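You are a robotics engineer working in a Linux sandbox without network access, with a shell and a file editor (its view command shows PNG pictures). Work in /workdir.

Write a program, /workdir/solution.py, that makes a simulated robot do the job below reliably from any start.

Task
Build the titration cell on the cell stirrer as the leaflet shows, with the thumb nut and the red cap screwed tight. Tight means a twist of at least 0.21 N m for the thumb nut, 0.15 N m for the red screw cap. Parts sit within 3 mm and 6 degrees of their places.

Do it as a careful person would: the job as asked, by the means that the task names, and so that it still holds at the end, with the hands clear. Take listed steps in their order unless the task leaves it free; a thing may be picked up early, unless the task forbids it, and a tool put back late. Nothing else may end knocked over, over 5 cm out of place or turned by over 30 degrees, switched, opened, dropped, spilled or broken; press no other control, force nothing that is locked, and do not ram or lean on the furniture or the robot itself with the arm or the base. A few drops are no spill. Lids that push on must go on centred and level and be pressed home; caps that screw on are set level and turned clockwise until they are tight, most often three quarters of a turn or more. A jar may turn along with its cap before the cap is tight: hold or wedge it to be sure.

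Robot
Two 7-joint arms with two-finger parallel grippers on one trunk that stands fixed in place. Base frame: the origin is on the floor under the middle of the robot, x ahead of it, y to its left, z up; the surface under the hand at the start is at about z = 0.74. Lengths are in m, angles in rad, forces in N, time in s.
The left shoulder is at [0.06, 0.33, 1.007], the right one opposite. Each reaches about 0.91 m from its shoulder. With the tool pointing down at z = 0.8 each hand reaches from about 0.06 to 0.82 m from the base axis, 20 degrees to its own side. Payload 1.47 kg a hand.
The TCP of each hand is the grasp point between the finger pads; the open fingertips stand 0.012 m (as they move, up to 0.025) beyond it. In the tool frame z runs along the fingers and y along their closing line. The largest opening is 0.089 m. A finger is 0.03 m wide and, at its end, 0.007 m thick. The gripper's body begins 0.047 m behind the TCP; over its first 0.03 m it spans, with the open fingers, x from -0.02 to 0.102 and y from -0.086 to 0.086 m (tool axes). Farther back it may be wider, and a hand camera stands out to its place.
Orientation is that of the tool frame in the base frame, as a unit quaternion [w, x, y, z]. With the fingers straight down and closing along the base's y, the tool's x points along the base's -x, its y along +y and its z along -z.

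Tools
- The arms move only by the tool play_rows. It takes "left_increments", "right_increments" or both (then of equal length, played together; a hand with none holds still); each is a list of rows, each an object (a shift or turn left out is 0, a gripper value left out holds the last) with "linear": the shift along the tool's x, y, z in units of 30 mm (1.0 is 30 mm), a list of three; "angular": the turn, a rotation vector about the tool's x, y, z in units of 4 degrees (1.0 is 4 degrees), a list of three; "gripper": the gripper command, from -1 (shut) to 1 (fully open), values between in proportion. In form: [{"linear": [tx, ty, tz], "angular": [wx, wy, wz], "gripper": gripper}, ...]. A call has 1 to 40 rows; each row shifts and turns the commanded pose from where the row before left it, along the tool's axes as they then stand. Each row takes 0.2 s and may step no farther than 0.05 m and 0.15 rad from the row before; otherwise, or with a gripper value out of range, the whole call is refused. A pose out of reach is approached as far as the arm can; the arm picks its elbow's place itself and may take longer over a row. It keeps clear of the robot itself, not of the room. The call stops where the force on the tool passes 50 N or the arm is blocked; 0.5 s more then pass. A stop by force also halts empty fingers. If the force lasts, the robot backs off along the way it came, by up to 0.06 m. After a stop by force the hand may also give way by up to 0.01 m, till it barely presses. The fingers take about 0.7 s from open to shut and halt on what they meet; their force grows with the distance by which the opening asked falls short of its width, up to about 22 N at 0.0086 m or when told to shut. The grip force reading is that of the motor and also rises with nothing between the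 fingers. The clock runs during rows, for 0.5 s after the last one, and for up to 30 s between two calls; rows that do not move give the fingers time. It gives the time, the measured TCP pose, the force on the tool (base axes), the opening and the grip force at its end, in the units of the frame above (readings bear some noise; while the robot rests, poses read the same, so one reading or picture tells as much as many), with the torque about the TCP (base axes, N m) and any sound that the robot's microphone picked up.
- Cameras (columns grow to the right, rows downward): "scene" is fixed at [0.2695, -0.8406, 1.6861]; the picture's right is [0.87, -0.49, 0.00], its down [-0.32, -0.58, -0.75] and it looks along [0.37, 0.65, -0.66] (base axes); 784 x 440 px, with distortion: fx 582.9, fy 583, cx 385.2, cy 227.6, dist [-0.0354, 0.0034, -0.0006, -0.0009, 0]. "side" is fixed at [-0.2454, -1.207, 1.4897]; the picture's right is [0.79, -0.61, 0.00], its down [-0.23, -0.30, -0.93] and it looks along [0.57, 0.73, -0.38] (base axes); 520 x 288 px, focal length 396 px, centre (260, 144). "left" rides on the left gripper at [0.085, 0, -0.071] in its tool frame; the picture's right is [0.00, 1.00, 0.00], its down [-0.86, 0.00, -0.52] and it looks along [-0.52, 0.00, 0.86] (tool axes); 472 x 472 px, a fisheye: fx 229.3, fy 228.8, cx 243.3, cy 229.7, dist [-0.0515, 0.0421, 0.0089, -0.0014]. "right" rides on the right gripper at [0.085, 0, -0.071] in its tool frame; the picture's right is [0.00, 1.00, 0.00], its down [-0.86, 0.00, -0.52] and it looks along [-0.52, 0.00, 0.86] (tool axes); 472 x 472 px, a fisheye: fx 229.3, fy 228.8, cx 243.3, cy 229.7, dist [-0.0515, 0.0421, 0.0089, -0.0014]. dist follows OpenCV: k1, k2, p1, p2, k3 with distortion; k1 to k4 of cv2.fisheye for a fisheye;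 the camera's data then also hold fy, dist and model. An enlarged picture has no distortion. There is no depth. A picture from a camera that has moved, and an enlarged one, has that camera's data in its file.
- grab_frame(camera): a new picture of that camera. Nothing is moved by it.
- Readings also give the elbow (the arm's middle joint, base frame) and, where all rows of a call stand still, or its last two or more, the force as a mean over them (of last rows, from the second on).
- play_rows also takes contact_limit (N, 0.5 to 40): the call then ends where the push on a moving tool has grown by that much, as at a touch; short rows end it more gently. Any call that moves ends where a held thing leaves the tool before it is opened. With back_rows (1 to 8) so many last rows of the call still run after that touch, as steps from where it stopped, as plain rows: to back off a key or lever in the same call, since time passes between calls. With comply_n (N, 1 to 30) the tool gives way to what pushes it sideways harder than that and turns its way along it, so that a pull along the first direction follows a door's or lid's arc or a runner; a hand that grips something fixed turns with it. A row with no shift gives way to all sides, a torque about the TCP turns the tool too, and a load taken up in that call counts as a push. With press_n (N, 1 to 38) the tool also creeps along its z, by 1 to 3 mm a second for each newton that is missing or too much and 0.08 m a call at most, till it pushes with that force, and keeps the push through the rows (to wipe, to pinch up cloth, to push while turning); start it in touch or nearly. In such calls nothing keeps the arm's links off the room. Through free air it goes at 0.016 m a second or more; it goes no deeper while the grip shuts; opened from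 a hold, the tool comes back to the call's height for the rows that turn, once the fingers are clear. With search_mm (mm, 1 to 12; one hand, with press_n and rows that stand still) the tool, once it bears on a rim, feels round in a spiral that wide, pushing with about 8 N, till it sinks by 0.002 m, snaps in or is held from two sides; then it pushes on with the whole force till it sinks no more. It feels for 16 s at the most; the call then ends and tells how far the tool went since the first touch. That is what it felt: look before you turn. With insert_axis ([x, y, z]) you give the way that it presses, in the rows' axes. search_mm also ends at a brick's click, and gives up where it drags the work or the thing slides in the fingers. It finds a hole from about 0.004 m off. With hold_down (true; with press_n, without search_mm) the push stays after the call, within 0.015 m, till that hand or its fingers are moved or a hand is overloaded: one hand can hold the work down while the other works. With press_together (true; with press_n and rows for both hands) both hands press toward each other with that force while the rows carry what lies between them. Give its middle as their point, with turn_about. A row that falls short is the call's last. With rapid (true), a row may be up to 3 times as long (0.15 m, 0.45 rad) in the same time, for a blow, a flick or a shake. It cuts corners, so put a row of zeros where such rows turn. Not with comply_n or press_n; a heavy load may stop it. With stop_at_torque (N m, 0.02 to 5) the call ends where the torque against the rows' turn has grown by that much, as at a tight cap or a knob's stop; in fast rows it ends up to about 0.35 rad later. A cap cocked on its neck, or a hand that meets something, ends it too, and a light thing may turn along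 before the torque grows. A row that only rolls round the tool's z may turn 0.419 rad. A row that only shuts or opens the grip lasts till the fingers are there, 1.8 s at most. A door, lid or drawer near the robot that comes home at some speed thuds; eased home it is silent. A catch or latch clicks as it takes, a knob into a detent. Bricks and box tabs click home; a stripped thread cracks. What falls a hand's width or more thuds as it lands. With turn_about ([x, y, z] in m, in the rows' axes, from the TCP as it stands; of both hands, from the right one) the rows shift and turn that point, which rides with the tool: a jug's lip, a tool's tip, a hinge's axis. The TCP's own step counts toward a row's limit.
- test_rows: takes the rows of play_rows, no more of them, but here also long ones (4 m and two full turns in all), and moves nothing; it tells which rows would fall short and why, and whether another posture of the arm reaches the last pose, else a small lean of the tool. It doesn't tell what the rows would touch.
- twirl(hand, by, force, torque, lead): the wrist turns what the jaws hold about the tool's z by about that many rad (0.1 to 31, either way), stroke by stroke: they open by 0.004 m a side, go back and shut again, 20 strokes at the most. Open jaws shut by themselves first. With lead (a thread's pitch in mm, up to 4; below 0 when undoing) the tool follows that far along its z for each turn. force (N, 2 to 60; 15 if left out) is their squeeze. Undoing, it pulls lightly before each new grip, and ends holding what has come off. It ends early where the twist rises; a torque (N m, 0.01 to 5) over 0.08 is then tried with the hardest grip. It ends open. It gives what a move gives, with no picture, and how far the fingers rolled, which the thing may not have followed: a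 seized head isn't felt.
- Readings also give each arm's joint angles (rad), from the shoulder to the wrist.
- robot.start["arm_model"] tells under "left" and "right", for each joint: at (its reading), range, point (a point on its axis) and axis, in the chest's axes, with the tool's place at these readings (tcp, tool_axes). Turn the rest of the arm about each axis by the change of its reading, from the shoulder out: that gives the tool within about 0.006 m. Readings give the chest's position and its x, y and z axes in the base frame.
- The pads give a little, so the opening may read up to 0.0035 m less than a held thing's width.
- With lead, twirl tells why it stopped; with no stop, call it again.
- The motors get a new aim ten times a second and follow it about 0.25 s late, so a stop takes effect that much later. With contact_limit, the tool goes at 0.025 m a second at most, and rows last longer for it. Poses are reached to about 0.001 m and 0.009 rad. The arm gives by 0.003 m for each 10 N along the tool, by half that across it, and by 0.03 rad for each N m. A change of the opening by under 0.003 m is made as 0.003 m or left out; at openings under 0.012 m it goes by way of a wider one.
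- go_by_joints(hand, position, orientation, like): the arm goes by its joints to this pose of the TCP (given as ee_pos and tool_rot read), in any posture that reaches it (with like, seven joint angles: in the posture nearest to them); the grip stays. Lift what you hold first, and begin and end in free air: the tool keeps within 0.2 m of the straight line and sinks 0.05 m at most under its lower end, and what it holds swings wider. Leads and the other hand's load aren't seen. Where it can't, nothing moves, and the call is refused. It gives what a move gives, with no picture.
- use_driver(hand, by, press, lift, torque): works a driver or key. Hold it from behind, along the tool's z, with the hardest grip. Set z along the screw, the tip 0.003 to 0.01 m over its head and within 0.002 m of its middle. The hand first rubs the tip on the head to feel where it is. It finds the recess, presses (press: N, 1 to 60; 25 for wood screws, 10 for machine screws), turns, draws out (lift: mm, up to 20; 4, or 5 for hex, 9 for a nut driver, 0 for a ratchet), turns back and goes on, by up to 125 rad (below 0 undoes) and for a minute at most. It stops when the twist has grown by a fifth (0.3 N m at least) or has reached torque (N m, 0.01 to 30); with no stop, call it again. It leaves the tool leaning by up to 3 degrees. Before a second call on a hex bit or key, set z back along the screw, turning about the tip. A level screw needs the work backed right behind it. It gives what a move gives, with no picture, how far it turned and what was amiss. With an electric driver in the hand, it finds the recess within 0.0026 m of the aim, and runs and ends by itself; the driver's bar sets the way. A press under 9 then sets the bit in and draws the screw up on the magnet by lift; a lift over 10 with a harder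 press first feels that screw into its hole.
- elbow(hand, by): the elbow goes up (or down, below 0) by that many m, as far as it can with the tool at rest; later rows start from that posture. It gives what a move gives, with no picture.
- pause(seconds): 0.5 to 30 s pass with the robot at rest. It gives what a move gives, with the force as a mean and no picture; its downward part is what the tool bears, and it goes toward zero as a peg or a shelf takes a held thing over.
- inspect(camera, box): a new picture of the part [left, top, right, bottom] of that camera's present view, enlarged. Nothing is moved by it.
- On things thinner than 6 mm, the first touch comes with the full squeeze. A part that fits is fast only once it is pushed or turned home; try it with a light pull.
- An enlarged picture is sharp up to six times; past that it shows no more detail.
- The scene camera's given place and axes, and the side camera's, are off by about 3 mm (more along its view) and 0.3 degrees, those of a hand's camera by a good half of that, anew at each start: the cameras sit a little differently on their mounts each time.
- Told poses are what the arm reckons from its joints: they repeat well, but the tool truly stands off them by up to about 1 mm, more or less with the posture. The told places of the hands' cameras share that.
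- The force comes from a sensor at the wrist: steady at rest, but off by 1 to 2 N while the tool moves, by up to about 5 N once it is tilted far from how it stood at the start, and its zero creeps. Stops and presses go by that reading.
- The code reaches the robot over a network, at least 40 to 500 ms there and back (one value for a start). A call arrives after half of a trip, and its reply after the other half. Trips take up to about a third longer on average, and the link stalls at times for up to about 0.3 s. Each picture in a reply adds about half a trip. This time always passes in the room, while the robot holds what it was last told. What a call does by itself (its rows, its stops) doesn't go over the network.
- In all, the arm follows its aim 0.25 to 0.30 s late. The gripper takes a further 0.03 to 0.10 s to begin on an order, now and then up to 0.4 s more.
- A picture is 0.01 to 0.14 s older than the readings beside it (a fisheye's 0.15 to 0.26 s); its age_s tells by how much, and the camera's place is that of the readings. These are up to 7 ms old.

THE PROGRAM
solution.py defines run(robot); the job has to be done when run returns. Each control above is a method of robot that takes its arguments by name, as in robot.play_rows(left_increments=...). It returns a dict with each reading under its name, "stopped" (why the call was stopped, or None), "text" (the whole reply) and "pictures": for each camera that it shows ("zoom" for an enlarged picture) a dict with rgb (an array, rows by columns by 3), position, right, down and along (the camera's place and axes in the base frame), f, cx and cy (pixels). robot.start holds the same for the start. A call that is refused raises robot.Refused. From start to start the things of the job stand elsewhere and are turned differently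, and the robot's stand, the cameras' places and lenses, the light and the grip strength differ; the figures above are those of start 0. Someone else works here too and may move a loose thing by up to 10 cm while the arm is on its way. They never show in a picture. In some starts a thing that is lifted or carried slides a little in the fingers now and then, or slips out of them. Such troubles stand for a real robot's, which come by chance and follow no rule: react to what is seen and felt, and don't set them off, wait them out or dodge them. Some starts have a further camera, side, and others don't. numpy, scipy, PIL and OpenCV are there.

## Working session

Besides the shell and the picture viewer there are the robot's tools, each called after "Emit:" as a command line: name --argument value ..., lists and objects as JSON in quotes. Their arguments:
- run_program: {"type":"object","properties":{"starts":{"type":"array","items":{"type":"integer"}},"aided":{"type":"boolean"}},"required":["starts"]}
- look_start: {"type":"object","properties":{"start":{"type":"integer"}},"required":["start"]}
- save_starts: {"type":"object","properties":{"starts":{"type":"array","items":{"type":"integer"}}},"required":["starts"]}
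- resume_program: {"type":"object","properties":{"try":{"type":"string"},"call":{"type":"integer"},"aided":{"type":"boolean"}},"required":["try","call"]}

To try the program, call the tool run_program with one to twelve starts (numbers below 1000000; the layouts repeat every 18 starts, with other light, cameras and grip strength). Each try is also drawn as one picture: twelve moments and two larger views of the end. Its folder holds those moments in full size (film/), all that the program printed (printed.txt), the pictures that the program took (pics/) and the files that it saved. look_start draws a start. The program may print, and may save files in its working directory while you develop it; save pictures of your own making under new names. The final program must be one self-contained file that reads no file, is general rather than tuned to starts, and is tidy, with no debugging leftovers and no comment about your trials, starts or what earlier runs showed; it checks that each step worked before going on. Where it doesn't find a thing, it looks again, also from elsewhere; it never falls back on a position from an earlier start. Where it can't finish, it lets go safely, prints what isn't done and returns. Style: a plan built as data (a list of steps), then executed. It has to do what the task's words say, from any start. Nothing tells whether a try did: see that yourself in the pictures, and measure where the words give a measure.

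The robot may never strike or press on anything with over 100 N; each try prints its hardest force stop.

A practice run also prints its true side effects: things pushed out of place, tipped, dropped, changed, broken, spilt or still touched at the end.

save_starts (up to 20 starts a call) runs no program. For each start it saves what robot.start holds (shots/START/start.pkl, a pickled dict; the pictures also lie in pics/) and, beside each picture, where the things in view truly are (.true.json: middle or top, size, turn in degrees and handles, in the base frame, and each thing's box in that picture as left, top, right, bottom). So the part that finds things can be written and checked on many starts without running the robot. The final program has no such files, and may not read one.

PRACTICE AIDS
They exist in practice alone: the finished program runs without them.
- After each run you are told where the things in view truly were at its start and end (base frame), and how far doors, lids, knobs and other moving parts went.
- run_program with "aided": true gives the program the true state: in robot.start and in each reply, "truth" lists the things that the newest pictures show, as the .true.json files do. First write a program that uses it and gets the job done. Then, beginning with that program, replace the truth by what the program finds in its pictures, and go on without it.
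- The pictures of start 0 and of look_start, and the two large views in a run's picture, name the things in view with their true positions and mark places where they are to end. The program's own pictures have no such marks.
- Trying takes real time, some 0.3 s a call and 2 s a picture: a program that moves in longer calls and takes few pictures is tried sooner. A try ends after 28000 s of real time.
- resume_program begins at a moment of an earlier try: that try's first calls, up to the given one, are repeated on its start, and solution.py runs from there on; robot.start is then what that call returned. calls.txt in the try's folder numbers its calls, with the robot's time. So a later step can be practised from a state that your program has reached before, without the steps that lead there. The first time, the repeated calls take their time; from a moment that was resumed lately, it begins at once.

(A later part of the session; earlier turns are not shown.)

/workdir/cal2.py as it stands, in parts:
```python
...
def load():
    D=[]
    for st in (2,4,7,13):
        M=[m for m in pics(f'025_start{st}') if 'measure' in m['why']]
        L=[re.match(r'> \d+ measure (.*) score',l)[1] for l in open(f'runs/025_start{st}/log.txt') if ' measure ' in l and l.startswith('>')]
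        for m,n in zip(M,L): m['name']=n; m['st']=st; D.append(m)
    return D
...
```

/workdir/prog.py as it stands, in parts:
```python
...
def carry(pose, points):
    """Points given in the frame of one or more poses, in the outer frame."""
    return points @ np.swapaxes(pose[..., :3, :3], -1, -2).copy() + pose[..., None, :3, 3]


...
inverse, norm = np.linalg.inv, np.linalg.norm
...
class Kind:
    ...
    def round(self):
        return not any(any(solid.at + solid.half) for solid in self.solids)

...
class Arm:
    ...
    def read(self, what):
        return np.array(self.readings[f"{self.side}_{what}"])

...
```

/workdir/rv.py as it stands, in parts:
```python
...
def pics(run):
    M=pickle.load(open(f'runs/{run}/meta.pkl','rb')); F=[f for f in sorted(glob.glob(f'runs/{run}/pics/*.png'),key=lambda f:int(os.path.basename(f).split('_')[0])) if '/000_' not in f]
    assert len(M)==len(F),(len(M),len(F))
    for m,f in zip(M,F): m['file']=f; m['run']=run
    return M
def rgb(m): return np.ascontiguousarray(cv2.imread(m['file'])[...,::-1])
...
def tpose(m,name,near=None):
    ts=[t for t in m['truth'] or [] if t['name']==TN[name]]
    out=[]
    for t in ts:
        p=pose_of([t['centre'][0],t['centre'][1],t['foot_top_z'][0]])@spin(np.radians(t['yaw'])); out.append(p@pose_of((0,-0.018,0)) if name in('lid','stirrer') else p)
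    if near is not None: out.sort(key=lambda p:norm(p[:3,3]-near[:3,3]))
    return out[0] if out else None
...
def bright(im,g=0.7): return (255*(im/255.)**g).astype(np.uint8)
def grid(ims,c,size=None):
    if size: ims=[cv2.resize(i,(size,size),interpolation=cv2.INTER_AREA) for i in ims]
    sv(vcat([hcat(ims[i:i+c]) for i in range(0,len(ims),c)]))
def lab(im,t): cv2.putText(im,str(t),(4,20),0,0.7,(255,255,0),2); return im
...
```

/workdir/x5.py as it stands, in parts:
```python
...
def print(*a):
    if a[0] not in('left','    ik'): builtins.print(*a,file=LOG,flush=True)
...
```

```bash
cd /workdir && cat harness.py | head -150; ls runs/044_start88 | head; ls runs/044_start88/pics | wc -l; cat rv.py
```

```text
# ======== development harness (not part of the final program)
import pickle as _pk, time as _tm, traceback as _tb, sys as _sys
TN={'stirrer':'cell stirrer','rack':'electrode holder','leaflet':'cell leaflet','glass':'glass cell body','disc':'stirring disc','lid':'cell lid','thumb nut':'thumb nut','red cap':'red screw cap','generator':'generator electrode','septum':'rubber septum','wide sleeve':'wide joint sleeve','left sleeve':'narrow joint sleeve','right sleeve':'narrow joint sleeve','black electrode':'black indicator electrode','gas tube':'gas inlet tube','drying tube':'orange drying tube'}
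_LOG=open('log.txt','w'); _PICS=[]; _S={'job':None,'n':0,'truth':None}
def _log(*a): print(*a,file=_LOG,flush=True)
def _r(x,n=1): return np.round(np.asarray(x,float),n).tolist()
def _tpose(t,name):
    p=pose_of([t['centre'][0],t['centre'][1],t['foot_top_z'][0]])@spin(np.radians(t['yaw']))
    return p@pose_of((0,-0.018,0)) if name in('lid','stirrer') else p
def _vs(name,pose,truth=None):
    if name.startswith('toppled') and pose is not None: return 'cen '+_cen(name[8:],pose@pose_of(*KINDS[name].upright))
    ts=[t for t in (truth or _S['truth'] or []) if t['name']==TN[name]]
    if not ts or pose is None: return ''
    t=min(ts,key=lambda t:norm(_tpose(t,name)[:3,3]-pose[:3,3])); q=_tpose(t,name)
    return f"err {_r((pose-q)[:3,3]*1e3)} tilt {t['tilt']}"+('' if KINDS[name].round else f" yaw {np.degrees(rotvec_of(inverse(q)@pose)[2]):.1f}")
class _Spy:
    def __init__(s,r): s.r=r; s.start=r.start; s.Refused=r.Refused
    def __getattr__(s,k):
        def f(**a):
            _S['n']+=1
            try: r=getattr(s.r,k)(**a)
            except s.Refused as e: _log('  REFUSED',k,e); raise
            h=a.get('hand') or a.get('camera') or ('left' if 'left_increments' in a else 'right' if 'right_increments' in a else _S.get('h','left')); _S['h']=h
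            if k=='grab_frame': _S['truth']=r.get('truth'); _PICS.append(dict(n=_S['n'],why=[],truth=r.get('truth'),load=None))
            elif k=='inspect':
                _S['truth']=r.get('truth'); j=_S['job']; arm=[x for x in j.arms if x.side==h][0]
                arm.readings.update(r); p=r['pictures']['zoom' if k=='inspect' else h]
                _PICS.append(dict({x:v for x,v in p.items() if x!='rgb'},png=cv2.imencode('.png',p['rgb'])[1] if 0 else None,n=_S['n'],side=h,tool=arm.pose,width=float(arm.read('width')),truth=r.get('truth'),where=dict(j.where),load=arm.load and arm.load.name,in_hand=arm.load and arm.load.in_hand,on=dict(j.room.on),mount=arm.mount,white=arm.white,why=[f.name for f in _tb.extract_stack()[-7:-1]],step=_S.get('step')))
            else:
                rows=a.get(h+'_increments') or []
                o={x[:5]:v for x,v in a.items() if x in('contact_limit','press_n','stop_at_torque','force','torque','by','search_mm')}
                if rows and 'gripper' in rows[0]: o['grip']=round((rows[0]['gripper']+1)*44.5,1)
                extra=' | '.join(l for l in r['text'].split('\n') if l and not l.startswith(('left_','right_','chest','time_s','left joints','right joints','stops so','stopped')))
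                _log(f"  {_S['n']} t{r['time_s']:.0f} {h[0]} {k[:4]}{len(rows) or ''} {o or ''} p{_r(np.array(r[h+'_ee_pos'])*1e3)} d{_r((np.array(r[h+'_ee_pos'])-[x for x in _S['job'].arms if x.side==h][0].aim[:3,3])*1e3) if k!='go_by_joints' else ''} F{_r(r[h+'_wrist_force'])} T{_r(r[h+'_wrist_torque'],2)} w{r[h+'_width']*1e3:.1f}/{r[h+'_finger_force']:.0f} j3 {r[h+'_joint angles'][2]:.2f}",('STOP '+r['stopped'][:110]) if r['stopped'] else '',extra[:200])
            return r
        return f
def _wrap(cls,name,after):
    f=getattr(cls,name)
    def g(*a,**k):
        t=_tm.process_time()
        try: r=f(*a,**k)
        except Trouble as e: _log('!',name,'Trouble:',e); raise
        after(r,_tm.process_time()-t,*a); return r
    setattr(cls,name,g)
def _desc(g): return f"lean {np.degrees(np.arcsin(np.clip(g[2,0],-1,1))):.0f} head {np.degrees(np.arctan2(g[1,0],g[0,0])):.0f} p{_r(g[:3,3]*1e3)}"
_refine=refine
def refine(*a,**k):
    r=_refine(*a,**k); _S['fit']=r; return r
_likeness=likeness
def likeness(*a,**k):
    r=_likeness(*a,**k); _S['like']=r[0]; return r
_cheapest=cheapest
def cheapest(options,c):
    options=list(options); _S['cost']=min([o[0] for o in options],default=np.inf); return _cheapest(options,c)
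_wrap(Job,'measure',lambda r,t,j,arm,name,*a:_log(f"> {_S['n']} measure {name} score {_S['fit'][1]:.2f}/{_S['like']:.2f} moved {_r((_S['fit'][0]-j.where[name])[:2,3]*1e3)} head {np.degrees(np.arctan2(arm.pose[1,0],arm.pose[0,0])):.0f}",_vs(name,_S['fit'][0]),'| hold '+_vs(arm.load.name,arm.pose@arm.load.in_hand) if arm.load else ''))
_wrap(Room,'plan_calibration',lambda r,t,ro,arm:_log(f"> calibration {r[0]} {len(r[1])} cost {_S['cost']:.1f} cpu {t:.1f}"))
_wrap(Calibrate,'__call__',lambda r,t,s,j:_log(f"> camera {s.side}",*[(_r((a.mount-MOUNT)[:3,3]*1e3),_r(np.degrees(rotvec_of(a.mount@inverse(MOUNT))),2)) for a in j.arms if a.side==s.side]))
def _cen(name,pose):
    "error of the box centre against the truth, and tilt"
    ts=[t for t in (_S['truth'] or []) if t['name']==TN[name]]
    c=carry(pose,np.array([[0,0.018*(name=='lid'),KINDS[name].height/2]]))[0]
    s=f"tilt {np.degrees(np.arccos(min(1,pose[2,2]))):.0f}"
    if not ts: return s
    t=min(ts,key=lambda t:norm(t['centre']-c))
    return f"{_r((c-t['centre'])*1e3)} {s}/{t['tilt']}"+('' if KINDS[name].round else f" yaw {(np.degrees(np.arctan2(pose[1,0],pose[0,0]))-t['yaw']+180)%360-180:.1f}")
def _ch(f):
    def g(j,arm):
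        old=arm.load.in_hand; f(j,arm); n=arm.load.name
        _log(f"> {_S['n']} hold {n} was {_cen(n,arm.pose@old)} fit {_S['fit'][1]:.2f} {_cen(n,_S['fit'][0])} head {np.degrees(np.arctan2(arm.pose[1,0],arm.pose[0,0])):.0f} w {arm.read('width')*1e3:.1f}")
    return g
Job.check_hold=_ch(Job.check_hold)
_wrap(Arm,'sink_to',lambda r,t,*a:_S.__setitem__('short',r-0.008))
_wrap(Job,'lower',lambda r,t,j,arm,*a:_log(f"> {_S['n']} lower short {_S['short']*1e3:.1f}",r))
_wrap(Job,'search_again',lambda r,t,j,v,name,*a:_log(f"> {_S['n']} search {name} {r[1]:.2f} moved {_r((r[0]-j.where[name])[:2,3]*1e3,0)} cpu {t:.1f}",_vs(name,r[0])))
_wrap(Job,'recover',lambda r,t,j:_log(f"> {_S['n']} RECOVERED"))
_wrap(Job,'look_into',lambda r,t,j,arm,n:_log(f"> {_S['n']} offset {r} {_r((j.where[n]-j.where['glass'])[:2,3]*1e3)} fit {_S['fit'][1]:.2f}",_vs(n,j.where[n])))
_wrap(Job,'retrieve',lambda r,t,j,n:_log(f"> {_S['n']} RETRIEVED {n} cpu {t:.1f}"))
_wrap(Job,'trace',lambda r,t,j,arm:_log(f"> {_S['n']} TRACED lost {list(j.lost)}"))
_wrap(Room,'plan_righting',lambda r,t,ro,name,*a:_log(f"> plan {name} {r[0].side} cost {_S['cost']:.1f} {_desc(r[1])} cpu {t:.1f}"))
_sf=search_fallen
def search_fallen(v,name,floor,area):
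    r=_sf(v,name,floor,area)
    if floor==TABLE: _log(f"> {_S['n']} FALLEN {r[0]:.2f} {r[1]} {_r(r[2][:3,3]*1e3)}")
    return r
TN.update({'toppled '+k:v for k,v in list(TN.items())})
_wrap(Arm,'twist',lambda r,t,*a:_log(f"  twist {r:.3f}"))
_wrap(Room,'plan_transfer',lambda r,t,ro,name,*a:_log(f"> plan {name} {r[0].side} cost {_S['cost']:.1f} {_desc(r[1])} cpu {t:.1f}"))
_wrap(Room,'plan_seating',lambda r,t,ro,arm,seat,*a:_log(f"> seating {_desc(seat@r@inverse(arm.load.in_hand))} cost {_S['cost']:.1f}"))
_wrap(Room,'plan_strokes',lambda r,t,ro,name,*a:_log(f"> strokes {name} {r[0].side} cost {_S['cost']:.1f} {_desc(r[1])} stroke {r[2]:.2f} cpu {t:.1f}"))
_wrap(Room,'route',lambda r,t,*a:t>1.5 and _log(f"> route {len(r)} cpu {t:.1f}"))
_wrap(Job,'seek',lambda r,t,j,arm,name,*a:_log(f"> SEEK {name} {_r(j.where[name][:3,3]*1e3)}",_vs(name,j.where[name])))
for _c in (Survey,Calibrate,Fit,Drop,Centre,Screw):
    def _mk(f):
        def g(s,*a,**k):
            _S['step']=str(s); _log('==',s,'call',_S['n'])
            try: return f(s,*a,**k)
            except Trouble as e: _log('!! TROUBLE',_S['n'],e); print('T',_S['n'],str(e)[:60]); raise
        return g
    _c.__call__=_mk(_c.__call__)
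_rec=Job.recover
def _recover(j):
    for arm in j.arms:
        if arm.load and not arm.holds:
            arm.robot.grab_frame(camera='scene'); _log('!! LOST',arm.load.name,_r(arm.pose[:3,3]*1e3),[t for t in _S['truth'] or [] if t['name']==TN[arm.load.name]])
    _rec(j)
Job.recover=_recover
_init=Job.__init__
def _i(s,r): _init(s,r); _S['job']=s
Job.__init__=_i
_run=run
def run(robot):
    try: _run(_Spy(robot))
    except Exception as e: _log(_tb.format_exc()); print('EXC',_S.get('step'),repr(e)[:150])
    finally: _pk.dump(_PICS,open('meta.pkl','wb'))
calls.txt
film
film.png
log.txt
meta.pkl
pics
printed.txt
solution.py
214
"helpers to replay the pictures of a run"
import sys,time,pickle,glob,json,os
os.environ['OMP_NUM_THREADS']='1'
exec(open('prog.py').read())
from ortho import hcat,vcat,sv
TN={'stirrer':'cell stirrer','rack':'electrode holder','leaflet':'cell leaflet','glass':'glass cell body','disc':'stirring disc','lid':'cell lid','thumb nut':'thumb nut','red cap':'red screw cap','generator':'generator electrode','septum':'rubber septum','wide sleeve':'wide joint sleeve','left sleeve':'narrow joint sleeve','right sleeve':'narrow joint sleeve','black electrode':'black indicator electrode','gas tube':'gas inlet tube','drying tube':'orange drying tube'}
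def pics(run):
    M=pickle.load(open(f'runs/{run}/meta.pkl','rb')); F=[f for f in sorted(glob.glob(f'runs/{run}/pics/*.png'),key=lambda f:int(os.path.basename(f).split('_')[0])) if '/000_' not in f]
    assert len(M)==len(F),(len(M),len(F))
    for m,f in zip(M,F): m['file']=f; m['run']=run
    return M
def rgb(m): return np.ascontiguousarray(cv2.imread(m['file'])[...,::-1])
def view(m,cam=None,screened=True,load=True):
    T=m['tool']; sc=[carry(T,lattice(b.min(0)-MM,b.max(0)+MM)) for b in [*finger_boxes(m['width']),PALM]] if screened else []
    if screened and load and m['load']: sc+=[carry(T@m['in_hand'],so.hull()) for so in KINDS[m['load']].body]
    v=View(dict(m,rgb=rgb(m)),T@m.get('mount',MOUNT),sc,m['white']); v.rgb=rgb(m); return v
def tpose(m,name,near=None):
    ts=[t for t in m['truth'] or [] if t['name']==TN[name]]
    out=[]
    for t in ts:
        p=pose_of([t['centre'][0],t['centre'][1],t['foot_top_z'][0]])@spin(np.radians(t['yaw'])); out.append(p@pose_of((0,-0.018,0)) if name in('lid','stirrer') else p)
    if near is not None: out.sort(key=lambda p:norm(p[:3,3]-near[:3,3]))
    return out[0] if out else None
def draw(im,v,edges,pose,col=(255,0,255),n=64):
    for so in edges:
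        for z in {so.top,so.bottom}:
            P=np.c_[so.outline(n)[0],np.full(n,z*MM)]; u=carry(v.lens,carry(pose,P)); u=u[u[:,2]>0]; u=u[:,:2]/u[:,2:]
            for a in u:
                if abs(a).max()<2000: cv2.circle(im,tuple(a.round().astype(int)),1,col,-1)
    return im
def bright(im,g=0.7): return (255*(im/255.)**g).astype(np.uint8)
def grid(ims,c,size=None):
    if size: ims=[cv2.resize(i,(size,size),interpolation=cv2.INTER_AREA) for i in ims]
    sv(vcat([hcat(ims[i:i+c]) for i in range(0,len(ims),c)]))
def lab(im,t): cv2.putText(im,str(t),(4,20),0,0.7,(255,255,0),2); return im
def fullview(m,name):
    ro=Room([]); ro.where.update(m['where']); T=m['tool']
    sc=[carry(T,lattice(b.min(0)-MM,b.max(0)+MM)) for b in [*finger_boxes(m['width']),PALM]]
    if m['load']: sc+=[carry(T@m['in_hand'],so.hull()) for so in KINDS[m['load']].body]
    v=View(dict(m,rgb=rgb(m)),T@m['mount'],sc+ro.screens(name),m['white']); v.rgb=rgb(m); return v
def masked(v): return (bright(v.rgb)*(0.45+0.55*v.open[...,None])).astype(np.uint8)
```

```bash
cd /workdir && cat > /tmp/a.py <<'E'
exec(open('rv.py').read())
M=pics('044_start88')
ims=[]
for m in M:
    if 'look_into' in m['why'] and 'measure' not in m['why']: ims.append(lab(bright(rgb(m)),m['n']))
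    elif 'measure' in m['why'] and m['step']=='fit the disc' and 'grip' in m['why']: ims.append(lab(bright(rgb(m)),m['n']))
print(len(ims))
grid(ims[:12],4,400)
E
python /tmp/a.py
```

```text
9
```

View /workdir/v/a.png

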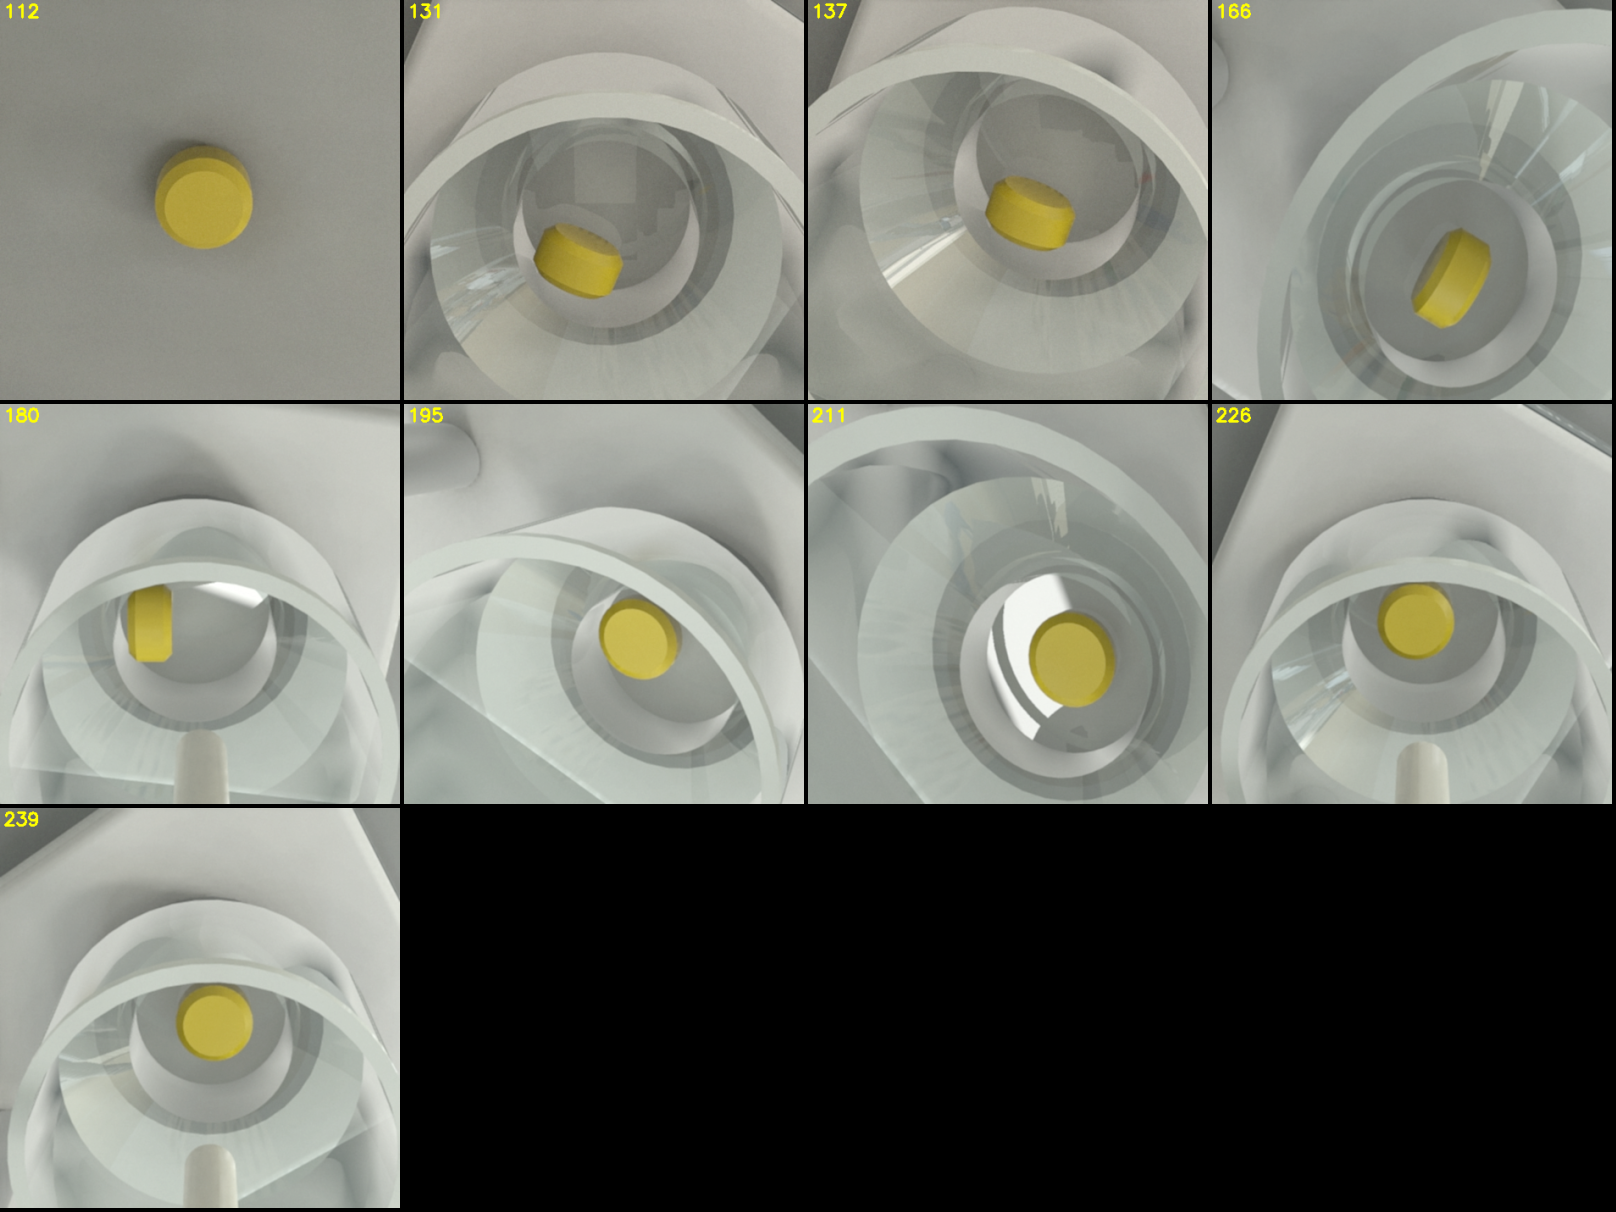

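View /workdir/runs/044_start88/film.png

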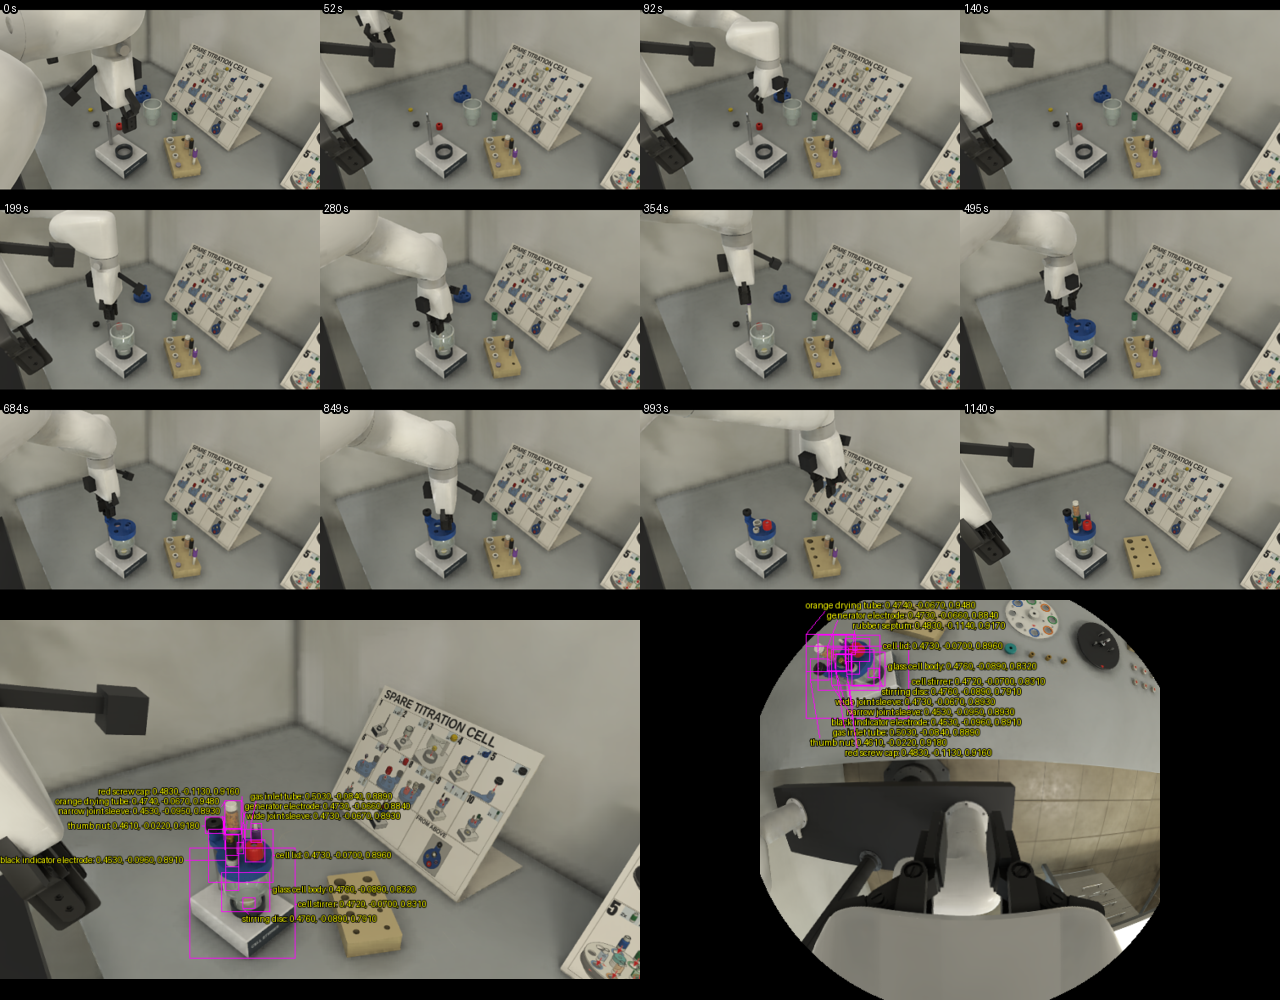

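```bash
cd /workdir && cat > /tmp/a.py <<'E'
exec(open('rv.py').read())
ims=[]
for run in sorted(glob.glob('runs/044_start*')):
    M=pics(os.path.basename(run))
    L=[m['where']['leaflet'] for m in M if 'leaflet' in m.get('where',{})][0]
    gx,gy=np.meshgrid(np.linspace(-0.215,0.215,530),np.linspace(0.155,-0.155,382))
    P=carry(L,np.c_[gx.ravel(),gy.ravel(),0*gx.ravel()])
    best=None
    for m in M:
        if 'overlook' not in m['why']: continue
        cam=m['tool']@m['mount']; K=np.array([[m['f'],0,m['cx']],[0,m['f'],m['cy']],[0,0,1]])@inverse(cam)[:3]
        u=carry(K,P); ok=(u[:,2]>0); u=u[:,:2]/u[:,2:]; ok&=((u>0)&(u<472)).all(1)
        s=ok.mean()
        if best is None or s>best[0]: best=(s,m,u)
    s,m,u=best
    im=cv2.remap(rgb(m),u[:,0].reshape(gx.shape).astype(np.float32),u[:,1].reshape(gx.shape).astype(np.float32),cv2.INTER_CUBIC)
    ims.append(lab(bright(im),run[-2:]))
grid(ims,3)
E
python /tmp/a.py
```

```text
(no output)
```

View /workdir/v/a.png

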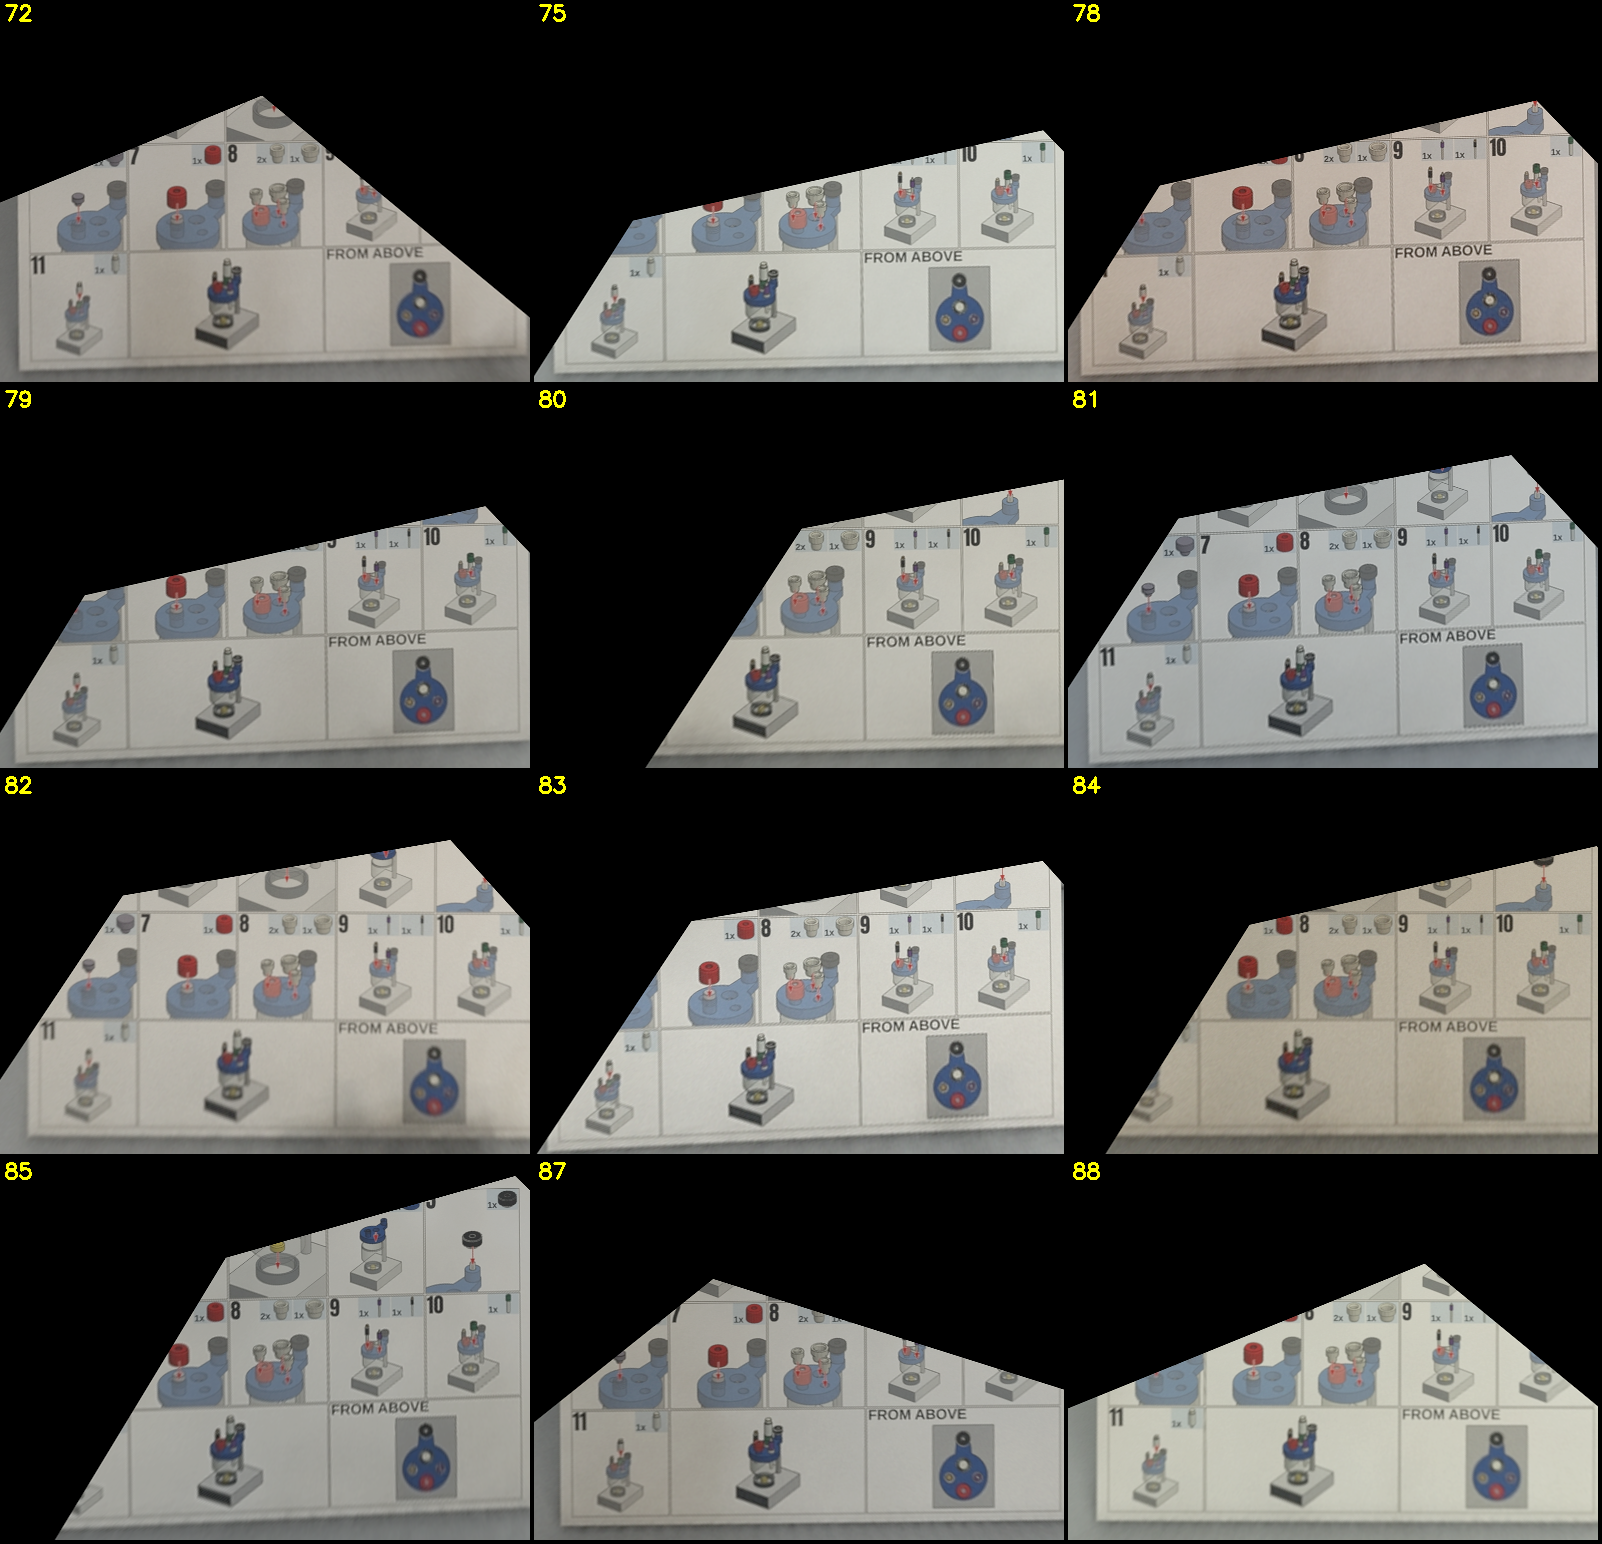

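```bash
cd /workdir && cat > dsc.py <<'E'
import sys; exec(open('rv.py').read())
for run in sorted(glob.glob(f'runs/{sys.argv[1]}_start*')):
    M=pickle.load(open(run+'/meta.pkl','rb')); out=[]
    for m in M:
        if not m.get('truth') or not m.get('step'): continue
        d,g,s=(tpose(m,n) for n in('disc','glass','stirrer'))
        if d is None or g is None or s is None or d[2,3]<0.78: continue
        out.append((m['step'],(d-g)[:2,3]*1e3,(d-s)[:2,3]*1e3,(g-s)[:2,3]*1e3))
    c=[o for o in out if o[0].startswith('centre')]
    f=lambda o:f"{o[0][:12]} d-g {np.round(o[1],1)} {norm(o[1]):.1f} d-s {np.round(o[2],1)} {norm(o[2]):.1f} g-s {norm(o[3]):.1f}"
    print(run[-7:],f(c[-1]) if c else '', '|', f(out[-1]) if out else '')
E
python dsc.py 044; python dsc.py 040; awk 'length>120{print FILENAME": "FNR}' src/*.py; python -m pyflakes prog.py; python -m pycodestyle --max-line-length=120 prog.py | head
```

```text
start72 centre the d d-g [ 1. -1.] 1.4 d-s [ 0.3 -2. ] 2.0 g-s 1.2 | fit the dryi d-g [ 0. -2.] 2.0 d-s [ 0.3 -2. ] 2.0 g-s 0.3
start75 centre the d d-g [2. 1.] 2.2 d-s [2.  0.7] 2.1 g-s 0.3 | fit the dryi d-g [2. 1.] 2.2 d-s [3.  0.7] 3.1 g-s 1.0
start78 centre the d d-g [-1.  1.] 1.4 d-s [-2.3  0.9] 2.4 g-s 1.3 | fit the dryi d-g [-1.  0.] 1.0 d-s [-2.3 -0.4] 2.4 g-s 1.4
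start79 centre the d d-g [0. 0.] 0.0 d-s [-0.  -0.6] 0.6 g-s 0.6 | fit the dryi d-g [0. 0.] 0.0 d-s [-0.  -0.6] 0.6 g-s 0.6
start80 centre the d d-g [0. 1.] 1.0 d-s [-0.7  0.4] 0.8 g-s 0.9 | fit the dryi d-g [0. 0.] 0.0 d-s [0.3 0.4] 0.5 g-s 0.5
start81 centre the d d-g [0. 2.] 2.0 d-s [-0.9  2. ] 2.2 g-s 0.9 | fit the dryi d-g [0. 2.] 2.0 d-s [-0.9  2. ] 2.2 g-s 0.9
start82 centre the d d-g [0. 1.] 1.0 d-s [1.1 0.5] 1.2 g-s 1.2 | fit the dryi d-g [0. 0.] 0.0 d-s [1.1 0.5] 1.2 g-s 1.2
start83 centre the d d-g [1. 0.] 1.0 d-s [1.2 1.1] 1.6 g-s 1.2 | fit the dryi d-g [1. 0.] 1.0 d-s [1.2 1.1] 1.6 g-s 1.2
start84 centre the d d-g [-1.  1.] 1.4 d-s [-0.3  0.8] 0.9 g-s 0.7 | fit the dryi d-g [-1.  1.] 1.4 d-s [-0.3  0.8] 0.9 g-s 0.7
start85 centre the d d-g [ 0. -1.] 1.0 d-s [-1.  -1.3] 1.6 g-s 1.1 | fit the dryi d-g [ 0. -1.] 1.0 d-s [-1.  -2.3] 2.5 g-s 1.6
start87 centre the d d-g [1. 1.] 1.4 d-s [0.  0.1] 0.1 g-s 1.3 | fit the dryi d-g [0. 1.] 1.0 d-s [0.  1.1] 1.1 g-s 0.1
start88 centre the d d-g [0. 0.] 0.0 d-s [ 0.3 -1.4] 1.4 g-s 1.4 | fit the dryi d-g [0. 0.] 0.0 d-s [ 0.3 -1.4] 1.4 g-s 1.4
start54 centre the d d-g [0. 0.] 0.0 d-s [-0.7  0. ] 0.7 g-s 0.7 | fit the dryi d-g [0. 1.] 1.0 d-s [-0.7  0. ] 0.7 g-s 1.2
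start55 centre the d d-g [-1. -1.] 1.4 d-s [ 0.3 -0.6] 0.7 g-s 1.3 | fit the dryi d-g [-1. -1.] 1.4 d-s [ 0.3 -0.6] 0.7 g-s 1.3
start56 centre the d d-g [ 1. -1.] 1.4 d-s [1.3 1. ] 1.7 g-s 2.1 | fit the dryi d-g [1. 0.] 1.0 d-s [1.3 1. ] 1.7 g-s 1.1
start57 centre the d d-g [-1.  1.] 1.4 d-s [-1.   0.7] 1.2 g-s 0.3 | fit the dryi d-g [0. 1.] 1.0 d-s [-0.   0.7] 0.7 g-s 0.3
start58 centre the d d-g [0. 0.] 0.0 d-s [ 0.6 -0.3] 0.6 g-s 0.6 | fit the dryi d-g [0. 0.] 0.0 d-s [ 0.7 -1.6] 1.7 g-s 1.7
start59 centre the d d-g [-1.  0.] 1.0 d-s [-2.1  0.9] 2.3 g-s 1.4 | fit the dryi d-g [-1.  1.] 1.4 d-s [-2.1  0.9] 2.3 g-s 1.1
start62 centre the d d-g [1. 0.] 1.0 d-s [-0.7  0.4] 0.8 g-s 1.7 | fit the dryi d-g [1. 0.] 1.0 d-s [0.3 0.4] 0.5 g-s 0.8
start63 centre the d d-g [ 1. -1.] 1.4 d-s [ 0.1 -0. ] 0.1 g-s 1.3 | fit the dryi d-g [ 1. -1.] 1.4 d-s [ 0.1 -0. ] 0.1 g-s 1.3
start64 centre the d d-g [-1.  1.] 1.4 d-s [0.1 0.5] 0.5 g-s 1.2 | fit the dryi d-g [-1.  0.] 1.0 d-s [ 0.1 -0.5] 0.5 g-s 1.2
start68 centre the d d-g [0. 0.] 0.0 d-s [-0.2 -0.3] 0.3 g-s 0.3 | fit the dryi d-g [-1.  0.] 1.0 d-s [-0.2  0.7] 0.8 g-s 1.1
start69 centre the d d-g [-5. -9.] 10.3 d-s [-6.  -9.9] 11.5 g-s 1.3 | fit the sept d-g [-5. -9.] 10.3 d-s [-6.  -9.9] 11.5 g-s 1.3
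start71 centre the d d-g [ 1. -1.] 1.4 d-s [ 1.  -0.3] 1.0 g-s 0.7 | fit the dryi d-g [ 0. -1.] 1.0 d-s [ 1.  -1.3] 1.6 g-s 1.0
src/c_vision.py: 6
python3.13: No module named pyflakes
python3.13: No module named pycodestyle
```

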